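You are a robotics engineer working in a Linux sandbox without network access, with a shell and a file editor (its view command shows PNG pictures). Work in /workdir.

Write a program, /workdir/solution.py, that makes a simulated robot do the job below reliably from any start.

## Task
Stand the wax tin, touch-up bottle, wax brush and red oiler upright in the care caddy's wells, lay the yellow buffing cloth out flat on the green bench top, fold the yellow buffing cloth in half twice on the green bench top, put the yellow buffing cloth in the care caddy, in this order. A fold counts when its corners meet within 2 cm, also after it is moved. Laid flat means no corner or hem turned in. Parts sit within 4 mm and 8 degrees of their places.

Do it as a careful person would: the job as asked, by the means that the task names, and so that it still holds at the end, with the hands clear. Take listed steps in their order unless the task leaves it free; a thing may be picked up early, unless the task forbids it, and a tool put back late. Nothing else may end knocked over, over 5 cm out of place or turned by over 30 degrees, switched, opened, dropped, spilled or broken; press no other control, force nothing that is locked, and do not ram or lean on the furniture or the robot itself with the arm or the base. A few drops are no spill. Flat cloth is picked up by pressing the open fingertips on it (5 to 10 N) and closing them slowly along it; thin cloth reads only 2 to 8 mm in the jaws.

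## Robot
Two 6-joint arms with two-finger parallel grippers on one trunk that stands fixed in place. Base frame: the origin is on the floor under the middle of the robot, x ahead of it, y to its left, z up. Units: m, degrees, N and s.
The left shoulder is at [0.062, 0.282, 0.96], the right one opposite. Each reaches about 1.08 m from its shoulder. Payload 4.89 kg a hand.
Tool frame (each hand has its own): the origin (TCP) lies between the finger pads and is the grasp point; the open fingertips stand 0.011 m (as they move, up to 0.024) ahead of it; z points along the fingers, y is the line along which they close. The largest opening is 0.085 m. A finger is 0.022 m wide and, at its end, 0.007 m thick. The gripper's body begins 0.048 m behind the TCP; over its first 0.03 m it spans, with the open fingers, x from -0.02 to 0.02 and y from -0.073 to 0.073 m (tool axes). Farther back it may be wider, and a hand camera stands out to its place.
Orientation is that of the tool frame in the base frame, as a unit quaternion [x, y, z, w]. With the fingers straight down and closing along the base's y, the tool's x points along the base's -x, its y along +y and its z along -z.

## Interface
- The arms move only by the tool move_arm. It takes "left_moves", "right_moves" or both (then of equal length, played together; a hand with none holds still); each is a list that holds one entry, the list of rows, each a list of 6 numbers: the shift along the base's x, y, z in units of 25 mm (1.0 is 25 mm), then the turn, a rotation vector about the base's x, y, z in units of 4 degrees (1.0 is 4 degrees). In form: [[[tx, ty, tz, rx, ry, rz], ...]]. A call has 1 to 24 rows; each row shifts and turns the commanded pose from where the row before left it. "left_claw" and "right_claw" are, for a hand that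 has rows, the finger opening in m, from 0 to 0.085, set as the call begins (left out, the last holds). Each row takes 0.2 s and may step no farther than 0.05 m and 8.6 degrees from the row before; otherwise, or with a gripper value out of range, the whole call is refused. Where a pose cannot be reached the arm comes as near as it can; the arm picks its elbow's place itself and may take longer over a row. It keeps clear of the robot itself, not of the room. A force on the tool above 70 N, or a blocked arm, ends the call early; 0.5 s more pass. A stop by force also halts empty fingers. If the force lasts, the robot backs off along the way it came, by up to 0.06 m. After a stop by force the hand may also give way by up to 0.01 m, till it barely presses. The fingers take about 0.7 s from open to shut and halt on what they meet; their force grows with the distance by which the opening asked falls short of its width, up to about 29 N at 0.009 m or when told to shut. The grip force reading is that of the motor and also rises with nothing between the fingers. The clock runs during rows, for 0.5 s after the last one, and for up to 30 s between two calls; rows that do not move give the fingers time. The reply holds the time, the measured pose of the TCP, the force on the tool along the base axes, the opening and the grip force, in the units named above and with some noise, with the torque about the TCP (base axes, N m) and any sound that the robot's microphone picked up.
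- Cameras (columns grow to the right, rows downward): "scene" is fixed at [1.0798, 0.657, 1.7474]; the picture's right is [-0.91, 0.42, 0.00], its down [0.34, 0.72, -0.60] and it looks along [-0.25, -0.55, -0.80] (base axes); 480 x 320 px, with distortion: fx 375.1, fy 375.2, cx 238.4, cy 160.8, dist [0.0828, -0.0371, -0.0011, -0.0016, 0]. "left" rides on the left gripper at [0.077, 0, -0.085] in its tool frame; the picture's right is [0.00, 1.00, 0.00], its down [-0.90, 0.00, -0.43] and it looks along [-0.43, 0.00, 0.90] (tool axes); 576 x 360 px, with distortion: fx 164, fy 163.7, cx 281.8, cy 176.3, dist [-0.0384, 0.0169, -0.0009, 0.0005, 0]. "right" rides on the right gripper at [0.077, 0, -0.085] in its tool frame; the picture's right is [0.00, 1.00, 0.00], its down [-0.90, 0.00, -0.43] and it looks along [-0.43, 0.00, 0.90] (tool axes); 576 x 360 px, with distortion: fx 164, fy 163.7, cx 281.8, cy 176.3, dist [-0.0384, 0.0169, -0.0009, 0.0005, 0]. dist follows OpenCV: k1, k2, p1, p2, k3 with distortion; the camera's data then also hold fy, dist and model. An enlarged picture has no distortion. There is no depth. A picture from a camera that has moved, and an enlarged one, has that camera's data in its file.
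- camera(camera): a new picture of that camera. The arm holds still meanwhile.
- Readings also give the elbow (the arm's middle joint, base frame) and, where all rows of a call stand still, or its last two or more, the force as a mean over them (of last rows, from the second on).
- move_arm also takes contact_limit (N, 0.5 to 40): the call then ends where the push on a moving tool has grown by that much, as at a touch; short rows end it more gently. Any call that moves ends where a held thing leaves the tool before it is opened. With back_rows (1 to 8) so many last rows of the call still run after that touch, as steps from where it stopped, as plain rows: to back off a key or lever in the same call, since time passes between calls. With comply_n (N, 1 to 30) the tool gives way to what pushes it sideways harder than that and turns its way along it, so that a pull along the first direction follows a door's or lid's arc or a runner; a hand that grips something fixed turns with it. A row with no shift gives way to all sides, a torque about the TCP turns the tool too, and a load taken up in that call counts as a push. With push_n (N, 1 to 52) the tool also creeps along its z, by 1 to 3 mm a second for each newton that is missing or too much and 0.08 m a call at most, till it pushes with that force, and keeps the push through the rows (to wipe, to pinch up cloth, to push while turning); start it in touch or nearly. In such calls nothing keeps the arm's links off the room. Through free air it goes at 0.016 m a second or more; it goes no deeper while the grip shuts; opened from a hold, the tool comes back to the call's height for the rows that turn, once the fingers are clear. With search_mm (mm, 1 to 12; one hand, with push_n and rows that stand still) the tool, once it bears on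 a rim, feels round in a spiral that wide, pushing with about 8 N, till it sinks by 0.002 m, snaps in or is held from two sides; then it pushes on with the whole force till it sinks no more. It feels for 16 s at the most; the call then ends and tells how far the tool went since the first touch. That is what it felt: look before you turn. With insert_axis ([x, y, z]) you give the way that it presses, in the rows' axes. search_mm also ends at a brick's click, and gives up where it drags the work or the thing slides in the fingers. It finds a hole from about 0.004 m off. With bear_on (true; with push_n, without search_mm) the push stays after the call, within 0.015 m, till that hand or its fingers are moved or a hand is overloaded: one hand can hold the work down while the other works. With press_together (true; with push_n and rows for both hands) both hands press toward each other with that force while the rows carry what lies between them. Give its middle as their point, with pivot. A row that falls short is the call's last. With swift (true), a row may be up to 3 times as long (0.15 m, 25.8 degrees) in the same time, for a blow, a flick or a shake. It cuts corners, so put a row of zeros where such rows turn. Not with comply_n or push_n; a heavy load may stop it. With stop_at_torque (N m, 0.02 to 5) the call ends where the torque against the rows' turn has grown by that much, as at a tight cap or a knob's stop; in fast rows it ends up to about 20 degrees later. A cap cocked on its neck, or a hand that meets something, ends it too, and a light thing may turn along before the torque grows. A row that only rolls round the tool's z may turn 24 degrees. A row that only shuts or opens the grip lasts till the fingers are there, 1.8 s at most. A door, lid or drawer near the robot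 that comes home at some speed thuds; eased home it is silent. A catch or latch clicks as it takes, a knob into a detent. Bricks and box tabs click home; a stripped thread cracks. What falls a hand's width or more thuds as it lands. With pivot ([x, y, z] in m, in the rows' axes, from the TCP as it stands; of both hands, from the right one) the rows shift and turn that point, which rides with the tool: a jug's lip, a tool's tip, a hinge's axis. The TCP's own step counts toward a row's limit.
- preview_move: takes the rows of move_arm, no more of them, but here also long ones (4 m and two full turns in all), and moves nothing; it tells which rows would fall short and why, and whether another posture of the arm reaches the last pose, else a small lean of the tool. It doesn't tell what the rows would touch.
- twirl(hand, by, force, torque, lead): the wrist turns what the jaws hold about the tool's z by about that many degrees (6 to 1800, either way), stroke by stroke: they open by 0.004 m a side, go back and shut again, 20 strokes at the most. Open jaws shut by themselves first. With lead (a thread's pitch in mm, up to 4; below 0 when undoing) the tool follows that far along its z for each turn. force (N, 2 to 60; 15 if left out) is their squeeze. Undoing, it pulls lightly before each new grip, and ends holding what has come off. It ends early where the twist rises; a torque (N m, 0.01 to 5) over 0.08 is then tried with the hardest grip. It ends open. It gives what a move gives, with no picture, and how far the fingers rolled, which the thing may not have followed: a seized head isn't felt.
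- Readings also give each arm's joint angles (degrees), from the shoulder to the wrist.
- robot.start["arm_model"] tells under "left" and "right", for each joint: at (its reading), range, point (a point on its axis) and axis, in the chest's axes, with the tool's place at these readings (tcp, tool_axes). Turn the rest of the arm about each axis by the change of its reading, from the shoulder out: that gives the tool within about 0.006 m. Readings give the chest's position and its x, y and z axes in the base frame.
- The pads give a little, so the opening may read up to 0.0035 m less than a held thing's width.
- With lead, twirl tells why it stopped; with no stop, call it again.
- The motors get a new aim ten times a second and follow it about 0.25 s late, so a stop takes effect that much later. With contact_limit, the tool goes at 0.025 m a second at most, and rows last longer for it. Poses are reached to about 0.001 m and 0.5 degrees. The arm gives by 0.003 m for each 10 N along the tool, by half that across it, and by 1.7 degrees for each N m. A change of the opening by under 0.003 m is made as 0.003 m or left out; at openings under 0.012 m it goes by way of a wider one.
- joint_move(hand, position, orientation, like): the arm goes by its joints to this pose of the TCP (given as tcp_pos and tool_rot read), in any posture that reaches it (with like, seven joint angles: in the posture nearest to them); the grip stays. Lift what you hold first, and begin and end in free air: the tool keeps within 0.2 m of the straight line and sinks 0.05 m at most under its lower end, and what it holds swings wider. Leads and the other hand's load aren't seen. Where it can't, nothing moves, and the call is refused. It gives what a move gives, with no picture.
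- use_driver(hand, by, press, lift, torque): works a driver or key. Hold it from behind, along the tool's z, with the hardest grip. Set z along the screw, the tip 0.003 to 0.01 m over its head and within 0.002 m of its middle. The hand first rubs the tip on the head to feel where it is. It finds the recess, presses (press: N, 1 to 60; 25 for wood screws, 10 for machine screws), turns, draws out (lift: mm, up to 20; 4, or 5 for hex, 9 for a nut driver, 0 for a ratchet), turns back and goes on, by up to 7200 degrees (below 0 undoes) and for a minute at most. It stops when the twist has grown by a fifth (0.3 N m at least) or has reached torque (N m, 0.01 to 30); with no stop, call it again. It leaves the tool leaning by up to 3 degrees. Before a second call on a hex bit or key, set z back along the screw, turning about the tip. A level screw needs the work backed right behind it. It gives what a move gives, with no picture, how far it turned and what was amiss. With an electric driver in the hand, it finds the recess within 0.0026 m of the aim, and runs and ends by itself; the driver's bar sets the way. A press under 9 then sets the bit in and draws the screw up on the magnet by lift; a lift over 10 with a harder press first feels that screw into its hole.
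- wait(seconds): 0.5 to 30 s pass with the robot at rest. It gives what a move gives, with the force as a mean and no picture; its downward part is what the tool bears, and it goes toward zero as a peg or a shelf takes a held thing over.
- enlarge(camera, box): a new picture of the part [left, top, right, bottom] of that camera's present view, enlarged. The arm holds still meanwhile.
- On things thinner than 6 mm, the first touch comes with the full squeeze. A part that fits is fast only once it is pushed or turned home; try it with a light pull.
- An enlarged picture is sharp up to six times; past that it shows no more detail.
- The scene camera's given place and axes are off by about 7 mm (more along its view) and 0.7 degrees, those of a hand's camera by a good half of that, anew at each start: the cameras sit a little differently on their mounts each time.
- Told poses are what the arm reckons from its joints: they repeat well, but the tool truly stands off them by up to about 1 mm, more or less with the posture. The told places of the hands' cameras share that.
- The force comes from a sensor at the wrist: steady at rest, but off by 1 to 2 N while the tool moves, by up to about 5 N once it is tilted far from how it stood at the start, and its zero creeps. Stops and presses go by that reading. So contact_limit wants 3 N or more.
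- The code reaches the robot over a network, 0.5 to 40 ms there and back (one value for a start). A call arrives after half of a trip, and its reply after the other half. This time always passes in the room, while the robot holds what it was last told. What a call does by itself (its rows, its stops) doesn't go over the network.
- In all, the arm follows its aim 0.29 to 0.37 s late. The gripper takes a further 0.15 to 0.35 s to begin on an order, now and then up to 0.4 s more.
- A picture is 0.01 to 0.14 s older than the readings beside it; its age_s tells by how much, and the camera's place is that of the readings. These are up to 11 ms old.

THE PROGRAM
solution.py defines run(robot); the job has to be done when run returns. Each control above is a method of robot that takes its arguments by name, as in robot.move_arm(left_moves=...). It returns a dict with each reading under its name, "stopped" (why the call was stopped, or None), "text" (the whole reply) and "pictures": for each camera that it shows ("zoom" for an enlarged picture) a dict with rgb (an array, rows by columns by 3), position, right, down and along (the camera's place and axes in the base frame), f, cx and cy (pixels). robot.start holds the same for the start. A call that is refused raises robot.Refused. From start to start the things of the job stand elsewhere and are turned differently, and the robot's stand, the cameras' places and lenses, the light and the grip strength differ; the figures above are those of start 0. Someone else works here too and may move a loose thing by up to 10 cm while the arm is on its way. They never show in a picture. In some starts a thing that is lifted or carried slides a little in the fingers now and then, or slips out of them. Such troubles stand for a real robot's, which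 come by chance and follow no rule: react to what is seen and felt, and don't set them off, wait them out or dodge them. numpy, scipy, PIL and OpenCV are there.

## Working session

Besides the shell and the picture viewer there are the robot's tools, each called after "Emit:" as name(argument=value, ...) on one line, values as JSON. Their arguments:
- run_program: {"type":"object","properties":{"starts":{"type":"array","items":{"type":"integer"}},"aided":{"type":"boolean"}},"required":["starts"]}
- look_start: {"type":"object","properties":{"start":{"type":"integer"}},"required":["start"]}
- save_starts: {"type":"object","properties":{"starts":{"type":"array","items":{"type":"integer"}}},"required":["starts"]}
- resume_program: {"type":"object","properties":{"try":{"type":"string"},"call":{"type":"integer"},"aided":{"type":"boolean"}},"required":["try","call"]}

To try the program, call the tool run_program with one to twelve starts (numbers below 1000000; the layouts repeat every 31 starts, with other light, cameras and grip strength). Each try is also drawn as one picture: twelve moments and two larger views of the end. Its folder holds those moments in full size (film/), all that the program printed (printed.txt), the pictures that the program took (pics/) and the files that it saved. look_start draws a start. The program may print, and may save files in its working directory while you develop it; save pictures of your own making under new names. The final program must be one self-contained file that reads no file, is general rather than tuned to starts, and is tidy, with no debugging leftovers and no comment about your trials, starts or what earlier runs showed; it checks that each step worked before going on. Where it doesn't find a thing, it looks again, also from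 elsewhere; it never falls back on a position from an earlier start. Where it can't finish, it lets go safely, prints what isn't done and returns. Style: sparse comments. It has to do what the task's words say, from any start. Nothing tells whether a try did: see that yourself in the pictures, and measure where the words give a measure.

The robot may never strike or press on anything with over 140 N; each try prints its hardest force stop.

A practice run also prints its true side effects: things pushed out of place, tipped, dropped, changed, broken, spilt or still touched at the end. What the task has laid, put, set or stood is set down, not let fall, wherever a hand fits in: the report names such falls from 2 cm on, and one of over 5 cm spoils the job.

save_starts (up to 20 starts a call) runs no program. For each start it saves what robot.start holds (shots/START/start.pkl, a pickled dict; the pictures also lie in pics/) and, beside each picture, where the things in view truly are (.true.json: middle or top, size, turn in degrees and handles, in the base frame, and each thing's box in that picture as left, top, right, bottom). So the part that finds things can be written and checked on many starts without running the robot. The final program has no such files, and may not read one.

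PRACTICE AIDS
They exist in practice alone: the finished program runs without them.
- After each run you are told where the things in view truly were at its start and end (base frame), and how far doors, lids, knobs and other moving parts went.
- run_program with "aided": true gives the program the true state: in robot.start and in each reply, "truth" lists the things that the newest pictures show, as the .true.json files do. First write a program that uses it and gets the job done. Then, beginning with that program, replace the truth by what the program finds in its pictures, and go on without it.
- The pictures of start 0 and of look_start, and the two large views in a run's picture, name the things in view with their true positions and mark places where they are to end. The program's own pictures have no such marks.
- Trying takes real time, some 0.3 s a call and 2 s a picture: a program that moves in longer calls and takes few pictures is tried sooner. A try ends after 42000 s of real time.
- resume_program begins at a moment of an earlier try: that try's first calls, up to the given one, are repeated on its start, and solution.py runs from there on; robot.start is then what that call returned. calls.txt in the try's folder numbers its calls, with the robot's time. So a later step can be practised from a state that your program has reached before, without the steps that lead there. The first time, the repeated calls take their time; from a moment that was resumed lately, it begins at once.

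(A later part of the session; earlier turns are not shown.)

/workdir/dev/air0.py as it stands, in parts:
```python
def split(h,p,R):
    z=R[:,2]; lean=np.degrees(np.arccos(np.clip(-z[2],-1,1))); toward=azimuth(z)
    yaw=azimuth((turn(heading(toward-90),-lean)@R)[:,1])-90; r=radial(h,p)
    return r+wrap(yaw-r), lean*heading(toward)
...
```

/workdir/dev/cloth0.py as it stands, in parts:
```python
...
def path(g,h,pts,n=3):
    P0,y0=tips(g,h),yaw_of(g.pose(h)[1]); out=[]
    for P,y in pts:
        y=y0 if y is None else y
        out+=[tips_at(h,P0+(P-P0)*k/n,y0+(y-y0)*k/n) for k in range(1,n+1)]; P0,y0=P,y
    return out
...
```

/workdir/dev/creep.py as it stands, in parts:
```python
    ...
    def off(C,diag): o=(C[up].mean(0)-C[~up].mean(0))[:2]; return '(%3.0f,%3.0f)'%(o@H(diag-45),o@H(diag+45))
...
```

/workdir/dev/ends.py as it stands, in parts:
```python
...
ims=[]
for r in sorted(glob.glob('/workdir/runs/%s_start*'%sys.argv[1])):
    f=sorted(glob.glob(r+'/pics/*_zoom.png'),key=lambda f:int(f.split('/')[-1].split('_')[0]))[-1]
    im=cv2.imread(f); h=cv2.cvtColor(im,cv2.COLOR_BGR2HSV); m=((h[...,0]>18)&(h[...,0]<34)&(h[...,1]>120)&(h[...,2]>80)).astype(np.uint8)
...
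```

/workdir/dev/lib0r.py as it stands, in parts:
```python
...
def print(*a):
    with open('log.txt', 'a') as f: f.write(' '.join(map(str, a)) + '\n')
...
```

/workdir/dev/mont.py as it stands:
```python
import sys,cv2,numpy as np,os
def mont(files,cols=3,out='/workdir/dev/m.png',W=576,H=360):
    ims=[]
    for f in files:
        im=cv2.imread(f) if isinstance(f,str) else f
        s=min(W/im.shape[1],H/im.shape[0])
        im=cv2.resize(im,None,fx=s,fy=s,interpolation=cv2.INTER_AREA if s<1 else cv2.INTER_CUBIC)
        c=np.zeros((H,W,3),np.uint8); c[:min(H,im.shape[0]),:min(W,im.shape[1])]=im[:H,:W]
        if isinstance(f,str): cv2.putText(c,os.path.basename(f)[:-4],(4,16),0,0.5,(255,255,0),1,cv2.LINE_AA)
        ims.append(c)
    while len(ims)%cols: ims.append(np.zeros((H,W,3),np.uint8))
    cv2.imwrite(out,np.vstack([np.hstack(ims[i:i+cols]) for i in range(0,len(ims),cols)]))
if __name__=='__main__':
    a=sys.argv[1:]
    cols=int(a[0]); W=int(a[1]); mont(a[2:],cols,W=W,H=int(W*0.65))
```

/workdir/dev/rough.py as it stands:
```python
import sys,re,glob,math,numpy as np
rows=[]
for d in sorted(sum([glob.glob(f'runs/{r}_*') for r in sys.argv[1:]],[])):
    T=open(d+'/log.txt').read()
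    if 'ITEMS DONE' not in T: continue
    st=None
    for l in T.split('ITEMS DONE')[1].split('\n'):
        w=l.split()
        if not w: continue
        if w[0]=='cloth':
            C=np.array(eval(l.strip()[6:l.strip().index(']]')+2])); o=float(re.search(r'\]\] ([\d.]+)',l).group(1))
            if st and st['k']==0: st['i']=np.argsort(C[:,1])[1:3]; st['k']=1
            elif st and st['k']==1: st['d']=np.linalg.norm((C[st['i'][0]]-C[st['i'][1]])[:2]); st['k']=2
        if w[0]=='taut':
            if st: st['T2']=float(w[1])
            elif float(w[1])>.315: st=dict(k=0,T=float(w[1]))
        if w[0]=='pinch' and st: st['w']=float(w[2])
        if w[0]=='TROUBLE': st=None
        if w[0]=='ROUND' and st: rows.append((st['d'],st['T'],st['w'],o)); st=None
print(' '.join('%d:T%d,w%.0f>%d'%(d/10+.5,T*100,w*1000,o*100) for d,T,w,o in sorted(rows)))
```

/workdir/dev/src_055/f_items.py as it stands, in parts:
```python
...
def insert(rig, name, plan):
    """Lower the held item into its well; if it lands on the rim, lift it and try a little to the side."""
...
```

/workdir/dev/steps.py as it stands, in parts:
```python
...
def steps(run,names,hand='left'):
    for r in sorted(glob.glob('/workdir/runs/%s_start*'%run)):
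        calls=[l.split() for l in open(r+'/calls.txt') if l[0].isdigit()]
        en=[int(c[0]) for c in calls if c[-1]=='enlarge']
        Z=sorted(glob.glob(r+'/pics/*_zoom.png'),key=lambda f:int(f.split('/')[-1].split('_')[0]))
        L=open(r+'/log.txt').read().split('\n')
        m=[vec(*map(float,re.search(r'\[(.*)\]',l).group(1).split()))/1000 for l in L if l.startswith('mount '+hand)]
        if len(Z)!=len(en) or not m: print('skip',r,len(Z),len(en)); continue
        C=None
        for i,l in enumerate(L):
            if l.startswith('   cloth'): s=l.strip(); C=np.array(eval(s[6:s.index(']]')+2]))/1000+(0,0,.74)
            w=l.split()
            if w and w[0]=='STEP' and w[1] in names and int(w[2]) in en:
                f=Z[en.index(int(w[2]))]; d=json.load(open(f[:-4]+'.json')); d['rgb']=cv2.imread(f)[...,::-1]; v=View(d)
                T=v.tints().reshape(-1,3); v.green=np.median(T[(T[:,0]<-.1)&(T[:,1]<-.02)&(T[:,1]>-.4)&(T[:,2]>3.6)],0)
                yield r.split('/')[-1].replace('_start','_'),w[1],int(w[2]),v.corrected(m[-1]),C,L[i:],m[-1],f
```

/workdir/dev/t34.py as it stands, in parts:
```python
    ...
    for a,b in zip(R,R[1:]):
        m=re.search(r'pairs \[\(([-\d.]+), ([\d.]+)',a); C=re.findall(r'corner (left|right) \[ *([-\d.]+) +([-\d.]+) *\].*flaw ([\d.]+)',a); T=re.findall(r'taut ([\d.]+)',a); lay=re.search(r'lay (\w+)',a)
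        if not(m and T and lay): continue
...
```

View /workdir/dev/m.png

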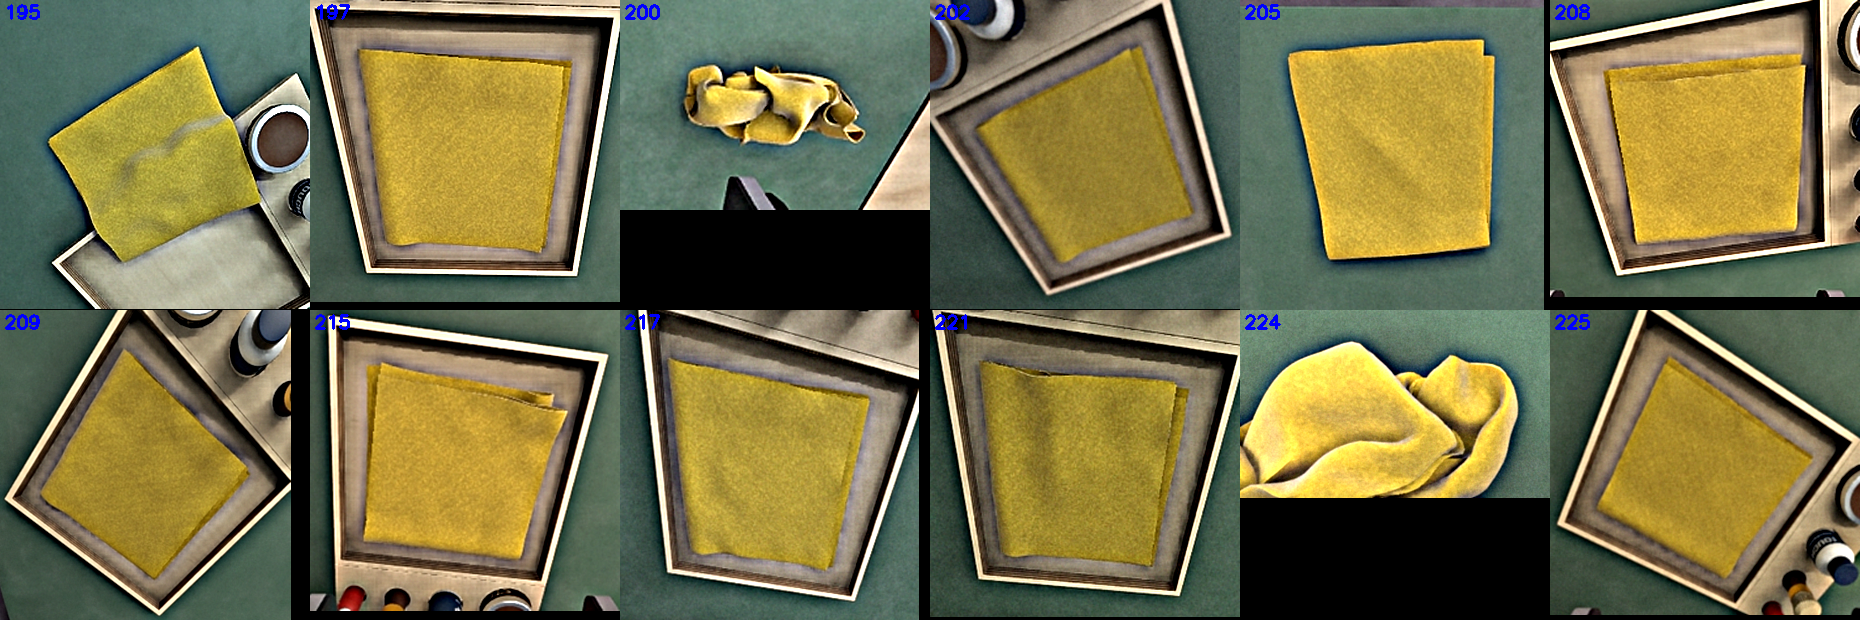

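```bash
cd /workdir; cut -c1-210 runs/055_start200/log.txt | tail -62; cat src/f_items.py
```

```text
   look wax brush [-1.   0.7  0. ] 0.59 true [1, -1, 1] tilt 0/0
ITEM red oiler 91 [22.0, 0.027, 35.523, -104.023]
   look red oiler [ 1.  -0.5  0. ] 0.76 true [1, -1, 0] tilt 0/0
   look red oiler [2.  1.2 0. ] 0.66 true [-1, -2, 0] tilt 0/0
   ! 111 move_arm stopped in row 2 (right hand): the held thing left the tool; the commanded pose is now the measured one
TROUBLE stopped in row 2 (right hand): the held thing left the tool; the commanded pose is now the measured one
   caddy [  0.8292  -0.3536 240.84  ] 0.53
   item red oiler [ 0.855  -0.1972  0.74  ] 0.27 true [8, -7, -31] tilt 90/0
   lying red oiler [ 0.8235 -0.1836  0.751 ] [ 0.89 -0.46  0.03] 0.62 true [2, -1, -1] tilt 90/89
TROUBLE neither hand can stand the red oiler up
   caddy [  0.8288  -0.3532 240.84  ] 0.54
   item red oiler [ 0.8528 -0.1917  0.74  ] 0.26 true [10, -12, -31] tilt 90/0
   lying red oiler [ 0.8235 -0.1834  0.751 ] [ 0.89 -0.46  0.  ] 0.62 true [2, -1, 0] tilt 90/90
TROUBLE neither hand can stand the red oiler up
   caddy [  0.8292  -0.3538 240.84  ] 0.55
   item red oiler [ 0.8495 -0.195   0.74  ] 0.27 true [13, -9, -31] tilt 90/0
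   lying red oiler [ 0.8228 -0.1836  0.751 ] [ 0.89 -0.46  0.03] 0.62 true [3, -1, -1] tilt 90/89
TROUBLE neither hand can stand the red oiler up
   caddy [  0.8292  -0.3539 240.84  ] 0.54
   item red oiler [ 0.8548 -0.194   0.74  ] 0.25 true [8, -10, -31] tilt 90/0
   lying red oiler [ 0.8235 -0.1834  0.751 ] [ 0.89 -0.46  0.  ] 0.63 true [2, -1, 0] tilt 90/90
TROUBLE neither hand can stand the red oiler up
   caddy [  0.8292  -0.3544 240.76  ] 0.55
   item red oiler [ 0.832  -0.1895  0.74  ] 0.25 true [31, -15, -31] tilt 90/0
   lying red oiler [ 0.8235 -0.1836  0.751 ] [ 0.89 -0.46  0.  ] 0.58 true [2, -1, 0] tilt 90/90
TROUBLE neither hand can stand the red oiler up
   caddy [  0.8288  -0.3536 240.84  ] 0.54
   item red oiler [ 0.853  -0.1972  0.74  ] 0.27 true [10, -7, -31] tilt 90/0
   lying red oiler [ 0.8235 -0.1839  0.751 ] [ 0.89 -0.46  0.  ] 0.62 true [2, -1, 0] tilt 90/90
TROUBLE neither hand can stand the red oiler up
   caddy [  0.8292  -0.3532 240.92  ] 0.53
   item red oiler [ 0.8525 -0.1925  0.74  ] 0.26 true [10, -12, -31] tilt 90/0
   lying red oiler [ 0.8233 -0.1831  0.751 ] [ 0.89 -0.46  0.03] 0.63 true [2, -2, -1] tilt 90/89
TROUBLE neither hand can stand the red oiler up
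   caddy [  0.8292  -0.3532 240.84  ] 0.55
   item red oiler [ 0.8503 -0.1927  0.74  ] 0.27 true [13, -11, -31] tilt 90/0
   lying red oiler [ 0.8228 -0.1829  0.751 ] [ 0.89 -0.46  0.03] 0.6 true [3, -2, -1] tilt 90/89
TROUBLE neither hand can stand the red oiler up
   caddy [  0.829   -0.3538 240.92  ] 0.54
   item red oiler [ 0.8553 -0.1967  0.74  ] 0.27 true [8, -7, -31] tilt 90/0
   lying red oiler [ 0.824  -0.1829  0.751 ] [ 0.87 -0.48  0.  ] 0.63 true [2, -1, 0] tilt 90/90
TROUBLE neither hand can stand the red oiler up
   caddy [  0.829   -0.3532 240.92  ] 0.54
   item red oiler [ 0.852 -0.192  0.74 ] 0.27 true [11, -12, -31] tilt 90/0
   lying red oiler [ 0.8235 -0.1836  0.751 ] [ 0.89 -0.46  0.  ] 0.63 true [2, -1, 0] tilt 90/90
TROUBLE neither hand can stand the red oiler up
   caddy [  0.8292  -0.3536 240.92  ] 0.55
   item red oiler [ 0.8518 -0.1952  0.74  ] 0.27 true [11, -9, -31] tilt 90/0
   lying red oiler [ 0.8235 -0.1839  0.751 ] [ 0.89 -0.46  0.  ] 0.61 true [2, -1, 0] tilt 90/90
TROUBLE neither hand can stand the red oiler up
   caddy [  0.829   -0.3536 240.76  ] 0.53
   item red oiler [ 0.8548 -0.194   0.74  ] 0.26 true [8, -10, -31] tilt 90/0
   lying red oiler [ 0.824  -0.1836  0.751 ] [ 0.89 -0.46  0.  ] 0.64 true [2, -1, 0] tilt 90/90
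TROUBLE neither hand can stand the red oiler up
   caddy [  0.8292  -0.3543 240.84  ] 0.55
   item red oiler [ 0.8498 -0.1902  0.74  ] 0.25 true [13, -14, -31] tilt 90/0
   lying red oiler [ 0.8227 -0.1834  0.751 ] [ 0.89 -0.46  0.  ] 0.58 true [3, -1, 0] tilt 90/90
TROUBLE neither hand can stand the red oiler up
   caddy [  0.8292  -0.3536 240.84  ] 0.54
   item red oiler [ 0.8525 -0.197   0.74  ] 0.27 true [10, -7, -31] tilt 90/0
   lying red oiler [ 0.8235 -0.1839  0.751 ] [ 0.89 -0.46  0.  ] 0.62 true [2, -1, 0] tilt 90/90
real 403


# ---------------------------------------------------------------- standing the items in their wells

Grip = namedtuple('Grip', 'hand lean foot')  # the lean that holds an item upright, and its foot in tool axes
Plan = namedtuple('Plan', 'cost grip height yaw_from yaw_to')
# where to feel for a well: at its middle, then on two rings, first along the camera's line of sight
PROBES = [(0, 0)] + [(.0017, a) for a in (0, 180, 60, 240, 120, 300)] + [(.0032, 180 * k + 30 * (k // 2)) for k in range(12)]


def opening(name, spare):
    return min(2 * ITEMS[name].radius + spare, .085)


def pad_pose(name, point, yaw, lean):
    """The pose that grips an item with the pads over a point and the fingertips' lowest edge level with it."""
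    R = tool(yaw, lean)
    pad = point + UP * (.011 * abs(R[2, 0]) + .012 * abs(R[2, 2]))
    return pad - R[:, 2] * (tip(opening(name, 0)) - .012), R


def grip_on(hand, pose, foot, axis):
    p, R = pose
    x, _, z = axis @ R
    return Grip(hand, np.degrees(np.arctan2(-x, -z)), (foot - p) @ R)


def grip_pose(grip, foot, yaw):
    R = tool(yaw, grip.lean)
    return foot - R @ grip.foot, R


def access_cost(world, hand, name, pose, spare):
    """How awkward it is to come down on an item with a pose; infinite if it can't be done."""
    if not (reachable(hand, pose) and reachable(hand, shifted(pose, .08 * UP), 12)):
        return np.inf
    room = min(world.clearance(arm_balls(hand, shifted(pose, z * UP), opening(name, spare)), [name]) for z in (0, .02))
    return 60 * max(.02 - room, 0) + max(30 - joints(hand, pose)[2], 0) / 40 if room > .003 else np.inf


def grip_yaws(world, name, grip, foot, spare):
    """(cost, yaw) for each heading at which a grip suits an item that stands at a place."""
    middle = radial(grip.hand, foot)
    options = [(access_cost(world, grip.hand, name, grip_pose(grip, foot, middle + offset), spare) + abs(offset) / 600, middle + offset)
               for offset in range(-160, 161, 10)]
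    return [option for option in options if option[0] < np.inf]


def plan_carry(world, hand, name, goal):
    best = Plan(np.inf, None, 0, 0, 0)
    for lean in (0, 8, -8, 15, -15, 22, -22, 28, -28, 35, -35):
        for rank, height in enumerate(ITEMS[name].grips):
            cost = abs(lean) / 22 + .3 * rank
            if cost < best.cost:
                grip = grip_on(hand, pad_pose(name, height * UP, 0, lean), 0 * UP, UP)
                here = grip_yaws(world, name, grip, world.feet[name], .028)
                there = grip_yaws(world, name, grip, goal, .008) if here else []
                best = min([best] + [Plan(cost + a + b + abs(yaw_a - yaw_b) / 600, grip, height, yaw_a, yaw_b)
                                     for a, yaw_a in here for b, yaw_b in there], key=lambda plan: plan.cost)
    return best if best.grip else None


def free_spots(world, name, near, *more):
    """Places on the bench that are clear of everything and in reach of both hands, the best first."""
    spots = grid(world.front + np.arange(.05, .2, .025), np.arange(-.16, .21, .03), [BENCH_Z]).reshape(-1, 3)
    spots = np.vstack([spots, *more])
    room = np.minimum(distance_to_posts(world, spots, name), world.caddy_distance(spots))
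    return spots[np.argsort(norm(spots - near) + 20 * np.maximum(ITEMS[name].radius + .055 - room, 0))]


def low_routes(world, name, start, goal):
    """Ways for an item's foot that pass between the other things and little over the caddy, the best first."""
    radius = ITEMS[name].radius
    bends = grid(world.front + np.arange(.04, .6, .04), np.arange(world.right + .04, world.left, .04), [0]).reshape(-1, 3)
    bends = np.vstack([(start + goal) / 2, bends])
    t = np.linspace(0, 1, 17)[1:, None]
    routes = np.concatenate([start + t * (bends[:, None] - start), bends[:, None] + t * (goal - bends[:, None])], 1)
    room, beside = distance_to_posts(world, routes, name) - radius, world.caddy_distance(routes) - radius
    wanted = np.minimum(.035, .004 + .5 * np.minimum(norm((routes - start)[..., :2]), norm((routes - goal)[..., :2])))
    cost = (norm(np.diff(routes[..., :2], axis=1)) * (1 + (beside[:, 1:] < 0))).sum(1) + 10 * np.maximum(wanted - room, 0).max(1)
    routes[..., 2] = BENCH_Z + np.clip(.065 - .6 * beside, .015, .045)
    return [routes[i] for i in np.argsort(cost) if (room[i] > wanted[i] / 2).all()][:25]


def seen_grip(rig, name, grip):
    """How a held item sits in the fingers by now."""
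    p, R = rig.pose(grip.hand)
    view = rig.picture(grip.hand, p + cube(vec(0, 0, .01), .035, .035, .06) @ R.T)
    view.hidden = hidden(rig.world, view, name, p)
    likely, pad = likeness(view, name, 2), vec(0, 0, .011)

    def placed(changes):
        across, along, tilt = changes.T[:, :, None]
        T = Rotation.from_rotvec(tilt * vec(0, 1, 0), degrees=True)
        axes = T.apply(tool(0, grip.lean)[2])
        return p + (pad + T.apply(grip.foot - pad) + across * np.cross((0, 1, 0), axes) - along * axes) @ R.T, axes @ R.T

    def score(changes):
        doubt = np.minimum((changes[:, 0] / .014) ** 2, .04) + np.minimum(abs(changes[:, 1:]) / (.2, 200), .06).sum(1)
        return likely(*placed(changes), 0) - doubt

    changes = np.vstack([grid(across, np.arange(-.006, .043, .003), tilts).reshape(-1, 3)
                         for across, tilts in ((span(.002, .002), span(48, 8)), (span(.021, .003), [0]))])
    change, value = climb(score, changes[np.argmax(score(changes))], vec(.001, .001, 3), 2)
    foot, axis = np.concatenate(placed(change[None]))
    save('held', rig, view, hand=grip.hand, name=name, grip=tuple(grip))  #DEV
    if norm(change * (1000, 1000, 1)) > 4.5 or value < .25: note('   held', (change * (1000, 1000, 1)).round(1), round(value, 2), 'w %.4f' % rig.width(grip.hand), off_truth(rig, name, foot, axis))  #DEV
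    return grip_on(grip.hand, (p, R), foot, axis)


def check_grip(rig, name, grip, width):
    if abs(rig.width(grip.hand) - width) > .002 or norm(seen_grip(rig, name, grip).foot - grip.foot) > .006:
        raise Trouble(f'the {name} has slid in the fingers')


def close_on(rig, hand, name):
    rig.still({hand: 0})
    if not -.006 < rig.width(hand) - opening(name, 0) < .003:
        raise Trouble(f'the {name} is not in the hand')


def take(rig, name, plan):
    hand = plan.grip.hand

    def pose(height=plan.height):
        return shifted(grip_pose(plan.grip, rig.world.feet[name], plan.yaw_from), (height - plan.height) * UP)

    rig.park(OTHER[hand])
    rig.rise([hand], .12)
    rig.move({hand: [pose(.115)]}, claw={hand: opening(name, .028)})
    look_at_item(rig, hand, name, .012)
    rig.move({hand: [pose(ITEMS[name].height + .008)]}, skip=[name])
    if rig.move({hand: [pose()]}, skip=[name], touch=5):
        raise Trouble(f'the fingers met something over the {name}')
    before = rig.world.feet[name]
    look_at_item(rig, hand, name, .008)
    if norm(rig.world.feet[name] - before) < .004:
        rig.world.place(name, (2 * before + rig.world.feet[name]) / 3)
    rig.move({hand: [pose()]}, skip=[name])
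    close_on(rig, hand, name)


def bring(rig, name, plan, goal):
    """Carry the held item to over a goal, low between the other things or else over them, and watch it on the way."""
    hand, start, width = plan.grip.hand, rig.world.feet[name], rig.width(plan.grip.hand)
    high = [above(start + t * (goal - start), .1) for t in np.linspace(0, 1, 9)] + [above(goal, .045)]
    for route in low_routes(rig.world, name, start, goal) + [high]:
        feet = [above(start, route[0][2] - BENCH_Z), *route]
        way = np.r_[0, np.cumsum(norm(np.diff(feet, axis=0)[:, :2]))]
        turned = np.clip((way / (way[-1] + 1e-6) - .1) / .7, 0, 1)
        path = [grip_pose(plan.grip, foot, plan.yaw_from + t * (plan.yaw_to - plan.yaw_from)) for foot, t in zip(feet, turned)]
        if not rig.fault(rig.track({hand: path}, .12), skip=[name]):
            break
    else:
        raise Trouble(f'there is no way to carry the {name}')
    stages = (way[-1] - way) // .07
    for stage in np.unique(stages)[::-1]:
        rig.move({hand: [path[i] for i in np.flatnonzero(stages == stage)]}, .12, skip=[name])
        check_grip(rig, name, plan.grip, width)


def release(rig, name, hand, foot):
    rig.still({hand: opening(name, .01)})
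    rig.world.place(name, foot)
    rig.rise([hand], .12, skip=[name])


def set_down(rig, name, grip, spot, yaw):
    rig.move({grip.hand: [grip_pose(grip, spot - .008 * UP, yaw)]}, .02, skip=[name], touch=3)
    release(rig, name, grip.hand, spot)


def insert(rig, name, plan):
    """Lower the held item into its well; if it lands on the rim, lift it and try a little to the side."""
    hand, world = plan.grip.hand, rig.world
    for _ in range(3):
        aim = well(world, name)
        bring(rig, name, plan, aim)
        look_at_caddy(rig, hand, name)
        world.place(name, aim)
        plan = plan._replace(yaw_from=plan.yaw_to)
        if norm(well(world, name) - aim) < .008:
            break
    else:
        raise Trouble('the caddy does not stay put')
    width = rig.width(hand)
    for reach, course in PROBES:
        seat = grip_pose(plan.grip, well(world, name) + reach * heading(plan.yaw_to + course), plan.yaw_to)
        rig.move({hand: [shifted(seat, .028 * UP)]}, .08, skip=[name, 'caddy'])
        rig.move({hand: [shifted(seat, -.003 * UP)]}, .015, skip=[name, 'caddy'], touch=4)
        high = rig.pose(hand)[0][2] - seat[0][2]
        note('   down', name, (reach, course), round(1000 * high, 1))  #DEV
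        if high < .012:
            break
        rig.move({hand: [shifted(rig.pose(hand), (.028 - high) * UP)]}, .05, skip=[name, 'caddy'])
        check_grip(rig, name, plan.grip, width)
    else:
        raise Trouble(f'the {name} does not go into its well')
    release(rig, name, hand, well(world, name))
    look_at_caddy(rig, hand, name)
    world.place(name, well(world, name))
    look_at_item(rig, hand, name, .005)
    world.seated.add(name)


def put_back(rig, name, grip):
    """After a mishap: stand a held item on the bench and draw the hand back."""
    hand, world = grip.hand, rig.world
    for _ in range(4):
        if not .002 < rig.width(hand) < opening(name, .003):
            break
        with suppress(Trouble):
            grip = seen_grip(rig, name, grip)
            p, R = rig.pose(hand)
            foot, yaw = p + R @ grip.foot, rig.yaw(hand)
            world.place(name, foot)
            for spot in free_spots(world, name, foot, above(foot, 0))[:15]:
                yaws = [(cost + abs(other - yaw) / 100, other) for cost, other in grip_yaws(world, name, grip, spot, .008)]
                if yaws:
                    bring(rig, name, Plan(0, grip, 0, yaw, min(yaws)[1]), spot)
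                    return set_down(rig, name, grip, spot, min(yaws)[1])
    else:
        with suppress(Trouble):
            rig.move({hand: [shifted(rig.pose(hand), above(rig.tips(hand), .03) - rig.tips(hand))]}, skip=[name], touch=3)
    if rig.width(hand) > .002:
        rig.still({hand: max(rig.width(hand), opening(name, .01))})
    rig.rise([hand], .12, skip=[name])


def lying_pose(world, name, flip, slant):
    """Across the body of a lying item, the fingers slanting toward its foot."""
    foot, axis, item = world.feet[name], world.axes[name], ITEMS[name]
    return pad_pose(name, foot + item.grips[-1] * axis - min(item.radius - .002, .014) * UP, azimuth(flip * axis), -flip * slant)


def plan_righting(world, name):
    """Ways to take a lying item, each with where and at what heading to stand it, the best first."""
    options = []
    for hand, flip, slant in product(SIDE, (1, -1), range(-10, 51, 10)):
        pose = lying_pose(world, name, flip, slant)
        grip = grip_on(hand, pose, world.feet[name], world.axes[name])
        options.append((access_cost(world, hand, name, pose, .016) + abs(grip.lean) / 30, grip, (flip, slant)))
    for cost, grip, way in sorted(options, key=lambda option: option[0]):
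        for spot in free_spots(world, name, above((world.front, world.feet[name][1]), 0))[:6]:
            yaws = cost < np.inf and grip_yaws(world, name, grip, spot, .008)
            if yaws:
                yield grip, way, spot, min(yaws)[1]
                break


def stand_up(rig, name):
    """Take a lying item across its body, turn it upright and stand it on the bench."""
    world = rig.world
    rig.park(*SIDE)
    rig.still(dict.fromkeys(SIDE, opening(name, .016)))
    for grip, way, spot, yaw in plan_righting(world, name):
        hand, pose = grip.hand, lying_pose(world, name, *way)
        path = [shifted(pose, .11 * UP)] + [grip_pose(grip, above(spot, height), yaw) for height in (.1, .025)]
        if not rig.fault(rig.track({hand: path}, .12, {hand: pose}), skip=[name]):
            break
    else:
        raise Hemmed(f'neither hand can stand the {name} up')
    note('RIGHTING', name, hand, way, spot.round(2), round(grip.lean), round(yaw))  #DEV
    rig.reach(hand, shifted(pose, .09 * UP), opening(name, .016))
    look_at_item(rig, hand, name, .02)
    pose = lying_pose(world, name, *way)
    rig.move({hand: [shifted(pose, z * UP) for z in (.08, 2 * ITEMS[name].radius + .005)]}, .1, skip=[name])
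    rig.move({hand: [pose]}, skip=[name], touch=4)
    grip = grip_on(hand, rig.pose(hand), world.feet[name], world.axes[name])
    try:
        close_on(rig, hand, name)
        rig.move({hand: path[:2]}, .12, skip=[name])
        grip = seen_grip(rig, name, grip)
        rig.move({hand: [grip_pose(grip, above(spot, .02), yaw)]}, .1, skip=[name])
        set_down(rig, name, grip, spot, yaw)
    except Trouble:
        put_back(rig, name, grip)
        raise


def transfer(rig, name, plan, spot=None):
    """Carry an item to a spot on the bench or, without one, into its well."""
    try:
        take(rig, name, plan)
        if spot is None:
            return insert(rig, name, plan)
        bring(rig, name, plan, spot)
        set_down(rig, name, plan.grip, spot, plan.yaw_to)
    except Trouble:
        put_back(rig, name, plan.grip)
        raise


def move_aside(rig, name, near):
    spot = free_spots(rig.world, name, near)[0]
    plan = plan_carry(rig.world, 'left', name, spot) or plan_carry(rig.world, 'right', name, spot)
    if not plan:
        raise Hemmed(f'neither hand can get at the {name}')
    transfer(rig, name, plan, spot)


def make_way(rig, name):
    """Move the standing item that is nearest to another one away from it."""
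    world, place = rig.world, rig.world.feet[name]
    loose = [other for other in world.feet if other != name and other not in world.seated and world.axes[other] is UP]
    nearest = min(loose, key=lambda other: norm(world.feet[other] - place), default=None)
    if nearest and norm(world.feet[nearest] - place) < .15:
        move_aside(rig, nearest, place + .25 * unit(world.feet[nearest] - place))


def stand_in_well(rig, name):
    world, hemmed = rig.world, 0
    for _ in range(14):
        try:
            if name not in world.feet:
                raise Trouble(f'the {name} is not to be seen')
            if hemmed:
                world.posts['cloth'] = []  # it gives way to the fingers
            if hemmed > 1:
                make_way(rig, name)
            if world.axes[name] is not UP:
                stand_up(rig, name)
                continue
            plan = plan_carry(world, 'right', name, well(world, name))
            note('ITEM', name, rig.n, plan and np.round([plan.grip.lean, *plan[2:]], 3).tolist())  #DEV
            if plan:
                return transfer(rig, name, plan)
            move_aside(rig, name, world.feet[name])
        except Trouble as trouble:
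            note('TROUBLE', trouble)  #DEV
            hemmed += isinstance(trouble, Hemmed)
            find_items(world, look_over(rig))
    raise Trouble(f'the {name} is not in its well')
```

```bash
cd /workdir; f(){ sed -E 's/ +/ /g; s/np.float64//g' | cut -c1-170; }; grep -A12 -m1 'STEP first_fold' runs/055_start225/log.txt | f; for s in 195 224; do echo == $s; grep -A30 -m1 'STEP second_fold' runs/055_start$s/log.txt | grep -E 'cloth|corner|gap|grip' | head -13| f; done; cat > dev/sv.py <<'E'
import sys,glob; sys.path.insert(0,'/workdir/dev')
import cv2, numpy as np
from mont import mont
def zoom_at(r,call):
    r='/workdir/runs/'+r; en=[int(l.split()[0]) for l in open(r+'/calls.txt') if l[0].isdigit() and l.split()[-1]=='enlarge']
    Z=sorted(glob.glob(r+'/pics/*_zoom.png'),key=lambda f:int(f.split('/')[-1].split('_')[0])); en=en[-len(Z):]
    return [(n,f) for n,f in zip(en,Z) if n>=call]
def crop(f,tag,S=310):
    im=cv2.imread(f); h=cv2.cvtColor(im,cv2.COLOR_BGR2HSV); m=((h[...,0]>18)&(h[...,0]<34)&(h[...,1]>120)&(h[...,2]>80)).astype(np.uint8)
    c=max(cv2.findContours(m,0,1)[0],key=cv2.contourArea,default=None)
    if c is not None:
        x,y,w,hh=cv2.boundingRect(c); im=im[max(y-15,0):y+hh+15,max(x-15,0):x+w+15]
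    s=S/max(im.shape[:2]); im=cv2.resize(im,None,fx=s,fy=s,interpolation=cv2.INTER_CUBIC); im=cv2.addWeighted(im,2.,cv2.GaussianBlur(im,(0,0),8),-1.1,0)
    cv2.putText(im,tag,(4,18),0,.5,(255,0,0),2); return im
if __name__=='__main__':
    ims=[]
    for a in sys.argv[1:]:
        r,step,k,idx=a.split(':'); r=r.replace('_','_start'); call=int([l.split()[2] for l in open('/workdir/runs/%s/log.txt'%r) if l.startswith('STEP '+step)][int(k)])
        Z=zoom_at(r,call); ims+=[crop(Z[int(i)][1],'%s@%d'%(r[-3:],Z[int(i)][0])) for i in idx.split(',')]
    mont(ims+[0*ims[0]]*(-len(ims)%6),6,W=310,H=310)
E
python3 dev/sv.py 055_225:first_fold:0:0,1 055_195:second_fold:0:0,2,3,4 055_224:first_fold:0:0,1 055_224:second_fold:0:0,2,3,4; cat dev/creep.py
```

```text
STEP first_fold 486
 shape [336. 329. 337. 337.] blunt 6 skew 8 area 0.992
 fold {'left': ([0.79, 0.27], -90, 0), 'right': ([0.79, -0.03], 90, 0)}
 pinch left 0.0055 lean 0 right 0.0027 lean 0
 cloth [[527, -82, 41], [542, 235, 54], [540, 251, 50], [501, -76, 42]] 0.11 top 206 t=809/2421
 cloth [[647, -81, 2], [671, 253, 1], [671, 262, 1], [644, -73, 10]] 0.47 top 19 t=825/2459
 shape [347. 172. 334. 137.] blunt 9 skew 15 area 0.461
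TROUBLE the fold has not come out square
 cloth [[647, -81, 2], [671, 253, 1], [671, 262, 1], [644, -73, 10]] 0.47 top 19 t=834/2465
STEP first_fold 509
 shape [347. 173. 334. 137.] blunt 9 skew 14 area 0.462
TROUBLE the cloth does not lie as it should
 cloth [[647, -81, 2], [671, 253, 1], [671, 262, 1], [644, -73, 10]] 0.47 top 19 t=844/2471
== 195
 cloth [[900, 22, 1], [893, 21, 2], [562, 56, 3], [566, 57, 0]] 0.51 top 9 t=994/2798
 level grip 0.0024
 cloth [[887, 19, 1], [881, 18, 2], [548, 52, 18], [551, 52, 16]] 0.51 top 18 t=1002/2831
 level grip 0.0048
 cloth [[551, 64, 27], [573, 66, 33], [542, 56, 363], [542, 56, 361]] 0.06 top 363 t=1009/2862
 cloth [[624, 49, 4], [631, 45, 4], [770, 56, 147], [770, 56, 145]] 0.3 top 147 t=1014/2885
 corner left [0.623 0.213] az -47 angle 103 flaw 0.8 true 0 off [ 1. -164. 2.]
 corner right [0.622 0.051] az 37 angle 98 flaw 1.6 true 0 off [ 2. -2. 2.]
 cloth [[624, 49, 5], [631, 45, 4], [623, 50, 32], [625, 50, 30]] 0.26 top 34 t=1018/2902
 cloth [[624, 49, 2], [631, 44, 2], [619, 47, 8], [619, 47, 4]] 0.26 top 23 t=1030/2917
 gap 17 [176. 174. 159. 168.] [5. 1. 3. 4.]
TROUBLE the corners of the fold do not meet
 cloth [[624, 49, 2], [631, 44, 2], [619, 47, 8], [619, 47, 4]] 0.26 top 23 t=1039/2923
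== 224
 cloth [[561, -10, 0], [564, -15, 0], [895, -69, 2], [893, -67, 1]] 0.52 top 17 t=692/1391
 level grip 0.0029
 cloth [[541, -15, 17], [544, -20, 17], [876, -72, 2], [874, -71, 1]] 0.51 top 19 t=701/1435
 level grip 0.0137
 cloth [[543, -12, 368], [547, -16, 364], [558, -21, 29], [548, -16, 34]] 0.06 top 368 t=708/1469
 cloth [[771, -12, 152], [775, -16, 148], [628, -23, 1], [629, -21, 5]] 0.28 top 152 t=714/1498
 corner left [0.627 0.147] az -48 angle 91 flaw 0.4 true 3 off [ 2. -168. 3.]
 corner right [ 0.63 -0.024] az 49 angle 91 flaw 0.4 true 2 off [-2. 1. -1.]
 cloth [[627, -24, 34], [632, -28, 33], [628, -23, 1], [629, -20, 5]] 0.26 top 34 t=717/1519
 cloth [[619, -25, 4], [627, -30, 5], [628, -23, 1], [629, -21, 3]] 0.27 top 22 t=730/1535
 gap 19 [175. 172. 171. 180.] [ 7. 2. 3. 12.]
TROUBLE the corners of the fold do not meet
 cloth [[619, -25, 4], [627, -30, 5], [628, -23, 1], [629, -21, 3]] 0.27 top 22 t=740/1542
import sys,glob,re,numpy as np
def H(a): return np.array([np.cos(np.radians(a)),np.sin(np.radians(a))])
for d in sorted(sum([glob.glob(f'runs/{r}_*') for r in sys.argv[1:]],[])):
    T=open(d+'/log.txt').read()
    if 'in tray' not in T: continue
    T=T[:T.index('in tray')]; T=T[T.rindex('STEP second_fold'):]
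    Cs=lambda S:[np.array(eval(l.strip()[6:l.strip().index(']]')+2])) for l in S.split('\n') if l.startswith('   cloth')]
    up=next(C for C in Cs(T) if C[:,2].max()>300)[:,2]>300
    yaw=float(re.search(r'tray way \S+ \((\S+)\)',T).group(1))
    def off(C,diag): o=(C[up].mean(0)-C[~up].mean(0))[:2]; return '(%3.0f,%3.0f)'%(o@H(diag-45),o@H(diag+45))
    sp=lambda C:'%2.0f'%np.linalg.norm(C[:,None]-C,axis=-1).max()
    A,B=Cs(T[:T.index('STEP stow')])[-1],Cs(T)[-1]
    print(d[5:8],d[14:],'bench',off(A,188),sp(A),'tray',off(B,yaw),sp(B),'dz',np.ptp(B[:,2]))
```

View /workdir/dev/m.png

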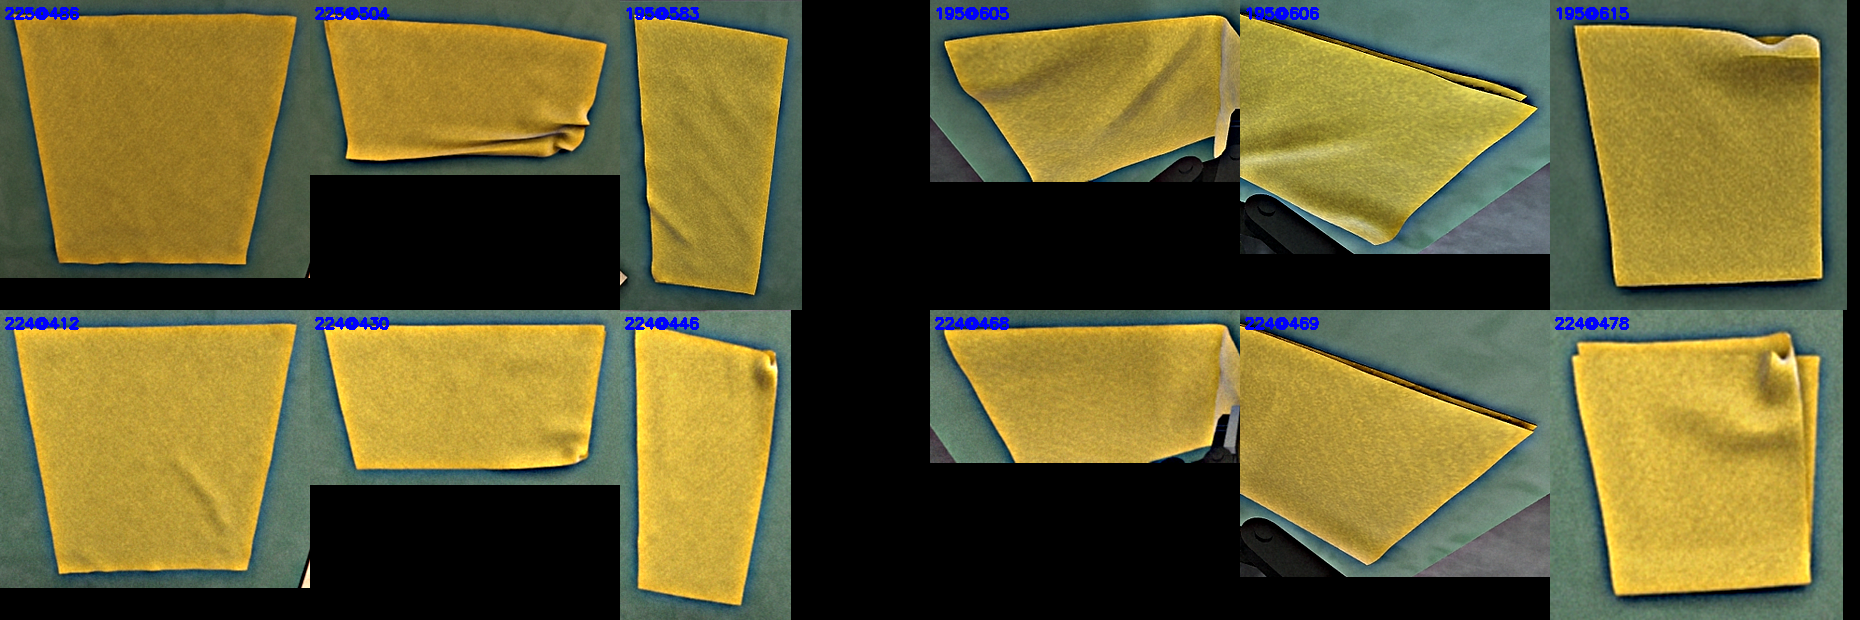

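```bash
cd /workdir; python3 - <<'E'
import glob,re,numpy as np
for d in sorted(glob.glob('runs/055_*')+glob.glob('runs/042_*')+glob.glob('runs/035_*')):
    T=open(d+'/log.txt').read()
    for m in re.finditer(r"   fold \{'left': \(\[.*?\], (\S+), (\d+)\), 'right': \(\[.*?\], (\S+), (\d+)\)\}\n   pinch left (\S+) lean \d+ right (\S+)",T):
        R=T[m.end():]; s=re.search(r'shape \[(.*?)\] blunt (\d+)',R); nxt=R[:R.index('ROUND')] if 'ROUND' in R else R
        g=re.findall(r'level grip (\S+)',nxt)
        print(d[5:8]+d[13:],m[1],m[3],'%.1f %.1f'%(1000*float(m[5]),1000*float(m[6])),'b'+s[2],[round(1000*float(x),1) for x in g],end=' | ')
E
echo; grep -h 'hangs\|taut\|ROUND\|too close' runs/055_start{195,197,208,209,225,205,221}/log.txt | sed -E 's/ +/ /g; s/ yaws.*//; s/taut ([0-9.]+) .*/T\1/; s/hangs /h/; s/ (left|right)//; s/ROUND ([0-9]+) call.*/|R\1/; s/TROUBLE.*/!!/; s/0\././g' | tr '\n' ' ' | sed 's/|R0/\n/g'; echo; python3 dev/rough.py 055 | tail -5 | cut -c1-300
```

```text
035t155 89 89 2.7 2.7 b6 [2.4, 2.4, 4.0] | 035t157 90 90 2.8 2.8 b4 [2.4, 2.8, 4.1] | 035t159 89 89 3.1 3.1 b5 [2.7, 2.3, 4.3] | 035t160 91 91 3.2 2.9 b6 [2.5, 2.5, 4.0] | 035t165 -90 90 2.9 2.9 b16 [2.3, 2.3, 4.1] | 035t166 89 89 6.4 2.8 b8 [] | 035t166 88 88 2.8 4.8 b15 [] | 035t166 90 90 2.8 4.4 b3 [2.3, 2.8] | 035t169 90 90 4.3 3.5 b6 [2.7, 2.3, 4.3] | 035t171 -91 89 2.7 2.7 b5 [2.4, 2.4, 4.0] | 035t173 -90 90 2.8 3.1 b5 [2.8, 2.8, 4.3] | 042t176 90 90 2.2 2.2 b3 [2.2, 2.2, 4.1] | 042t178 88 88 2.7 2.7 b15 [] | 042t178 -91 89 2.7 3.6 b5 [2.4, 2.7, 3.9] | 042t179 90 90 2.7 2.7 b4 [2.7, 2.3, 4.0] | 042t180 90 90 4.0 4.0 b4 [2.4, 2.4, 4.0] | 042t181 91 91 3.5 6.1 b20 [2.3, 2.3, 4.3] | 042t182 -90 90 4.4 2.3 b5 [2.3, 2.3, 3.9] | 042t183 89 89 2.8 2.4 b3 [2.4, 2.4, 4.6] | 042t187 90 90 3.1 2.9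 b7 [2.3, 2.9] | 042t187 89 89 3.9 2.3 b7 [2.3, 2.3, 3.9] | 042t189 89 89 2.3 2.9 b6 [2.9, 2.3, 4.3] | 042t194 -92 88 2.7 3.1 b15 [2.4, 2.4] | 042t194 -88 92 2.7 2.4 b8 [] | 055t195 89 89 2.8 2.8 b5 [2.4, 4.8] | 055t195 90 90 2.4 3.6 b6 [2.4, 4.4, 4.0] | 055t197 90 90 3.2 3.6 b6 [2.4, 2.4, 4.4] | 055t202 -90 90 2.3 2.6 b3 [2.3, 2.3, 4.0] | 055t205 -90 90 3.2 2.8 b3 [2.8, 2.4] | 055t208 -90 90 2.9 2.3 b6 [2.3, 2.3, 4.3] | 055t209 -91 89 2.8 2.4 b4 [2.4, 2.4, 3.8] | 055t215 91 91 2.8 2.8 b4 [2.5, 3.1, 3.9] | 055t217 90 90 5.3 2.3 b3 [2.7, 4.8, 4.4] | 055t221 90 90 4.1 4.1 b9 [2.4, 2.4, 4.3] | 055t224 -89 91 6.1 3.6 b15 [2.9, 13.7] | 055t225 -90 90 5.5 2.7 b9 [] | 055t225 -90 90 3.2 3.2 b5 [2.5, 2.5, 4.0] | 

  h.273  h.318  h.405  T.393  T.186 !! |R1  h.268  h.311  h.365  h.362  T.385  T.223 |R2  h.327  h.324  h.315  h.353  T.371  T.248 |R3  T.269 |R5 
  h.318  h.288  h.419  T.422  T.230 |R1  T.196 |R2  T.277 |R3  T.273 |R4 
  h.387  T.361  T.179 !! |R1  h.242  h.386  T.388  T.278 |R2  T.245 |R3  T.265 |R4  T.274 |R5 
  h.255  h.418  T.396  T.173 !! |R1  h.220  h.312  h.344  h.307  T.368  T.198 |R2  h.394  T.420  T.170 !! |R3  h.239  h.370  T.354  T.256 |R4  T.263 |R5 
  h.256  h.372  T.333  T.183 !! |R1  h.411  T.382 |R2  h.359  h.319  h.249  h.339  T.369  T.202 |R3  T.268 |R4 
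  h.229  h.355  h.326  h.351  T.360  T.156 !! |R1  h.331  h.352  h.378  T.421 |R2  h.358  h.375  T.369  T.232 |R3  T.258 |R4 
  h.340  h.262  h.244  h.346  T.274 |R1  h.402  T.380  T.200 |R2  h.360  h.393  T.406  T.246 |R3  h.390  T.411  T.264 |R4  T.269 |R5 
  h.236  h.329  h.416  T.378  T.213 |R1  h.374  T.404  T.244 |R2  h.356  h.390  T.369  T.229 |R3  h.389  T.402  T.204 |R4  T.247 |R5  h.360  h.323  h.376  T.413 |R6  h.374  T.361  T.230 |R7  T.194 |R8  h.399  T.403  T.242 |R9  T.278 |R10  T.282 |R11  T.276 |R12 
  h.211  h.397  T.349  T.255 |R1  h.385  T.366  T.247 |R2  h.368  T.296 |R3  h.331  h.300  h.346  h.391  T.405  T.254 |R4  T.281 |R5 
2:T41,w4>86 2:T36,w6>59 2:T40,w5>41 3:T40,w3>71 3:T36,w4>41 3:T38,w8>43 3:T38,w6>30 3:T38,w3>65 3:T37,w4>43 4:T37,w6>38 4:T40,w6>41 4:T37,w3>55 4:T36,w5>71 5:T42,w6>76 5:T36,w4>42 6:T38,w6>38 6:T36,w5>76 6:T39,w2>68 8:T36,w4>69 8:T34,w3>40 8:T36,w11>51 9:T40,w3>88 10:T35,w4>63 10:T40,w5>95 11:T40,w3
```

```bash
cd /workdir; python3 - <<'E'
import sys; sys.path.insert(0,'dev'); from ed import *
sub('dev/creep.py',"T.index('in tray')","T.rindex('in tray')")
sub('dev/creep.py',"    def off(","    yaw-=(float(re.search(r'tray way (\\S+)',T).group(1)))%90-45\n    def off(")
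E
python3 dev/creep.py 055; cat dev/rough.py; for r in 030 033; do python3 dev/rough.py $r | cut -c1-700; done; python3 dev/rough.py 055 | cut -c300-700
```

```text
055 195 bench (  6,  4) 10 tray (  2, -2)  7 dz 4
055 197 bench (  7, -2) 11 tray ( -4, -2)  9 dz 4
055 202 bench (  4,  7) 10 tray ( -5,  3) 11 dz 4
055 208 bench (  2,  4)  7 tray ( -8, -2) 12 dz 5
055 209 bench (  1,  7) 11 tray ( -8,  2) 13 dz 6
055 215 bench (  5, -3)  9 tray ( -2, -9) 15 dz 6
055 217 bench ( 11, -3) 13 tray ( -3, -5) 12 dz 6
055 221 bench ( -0,  8) 12 tray (-12,  6) 16 dz 3
055 225 bench (  4,  3)  8 tray ( -4,  2)  8 dz 4
import sys,re,glob,math,numpy as np
rows=[]
for d in sorted(sum([glob.glob(f'runs/{r}_*') for r in sys.argv[1:]],[])):
    T=open(d+'/log.txt').read()
    if 'ITEMS DONE' not in T: continue
    st=None
    for l in T.split('ITEMS DONE')[1].split('\n'):
        w=l.split()
        if not w: continue
        if w[0]=='cloth':
            C=np.array(eval(l.strip()[6:l.strip().index(']]')+2])); o=float(re.search(r'\]\] ([\d.]+)',l).group(1))
            if st and st['k']==0: st['i']=np.argsort(C[:,1])[1:3]; st['k']=1
            elif st and st['k']==1: st['d']=np.linalg.norm((C[st['i'][0]]-C[st['i'][1]])[:2]); st['k']=2
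        if w[0]=='taut':
            if st: st['T2']=float(w[1])
            elif float(w[1])>.315: st=dict(k=0,T=float(w[1]))
        if w[0]=='pinch' and st: st['w']=float(w[2])
        if w[0]=='TROUBLE': st=None
        if w[0]=='ROUND' and st: rows.append((st['d'],st['T'],st['w'],o)); st=None
print(' '.join('%d:T%d,w%.0f>%d'%(d/10+.5,T*100,w*1000,o*100) for d,T,w,o in sorted(rows)))
2:T32,w3>88 4:T38,w8>64 4:T41,w4>83 5:T38,w3>48 5:T38,w4>71 5:T42,w3>77 5:T39,w2>84 7:T42,w7>84 7:T37,w4>63 8:T36,w4>35 9:T32,w2>83 11:T38,w3>66 15:T38,w3>80 16:T39,w2>66 19:T40,w4>71
1:T40,w7>43 1:T38,w4>40 1:T40,w4>39 1:T38,w3>71 1:T41,w6>39 1:T41,w2>78 2:T38,w2>80 2:T39,w3>65 3:T38,w3>76 3:T38,w4>51 3:T41,w5>39 3:T39,w4>34 4:T40,w6>45 4:T42,w5>36 4:T39,w3>34 5:T40,w3>84 5:T39,w3>54 5:T41,w4>41 5:T42,w3>89 5:T37,w4>80 5:T39,w12>65 6:T42,w3>90 6:T41,w2>93 6:T40,w6>68 6:T36,w3>74 6:T37,w2>78 7:T38,w3>63 7:T38,w3>75 7:T42,w2>93 8:T36,w8>36 8:T40,w2>74 9:T36,w6>66 10:T37,w2>63 11:T38,w4>83 16:T41,w2>93
3>89 12:T37,w10>81 15:T40,w2>95
```

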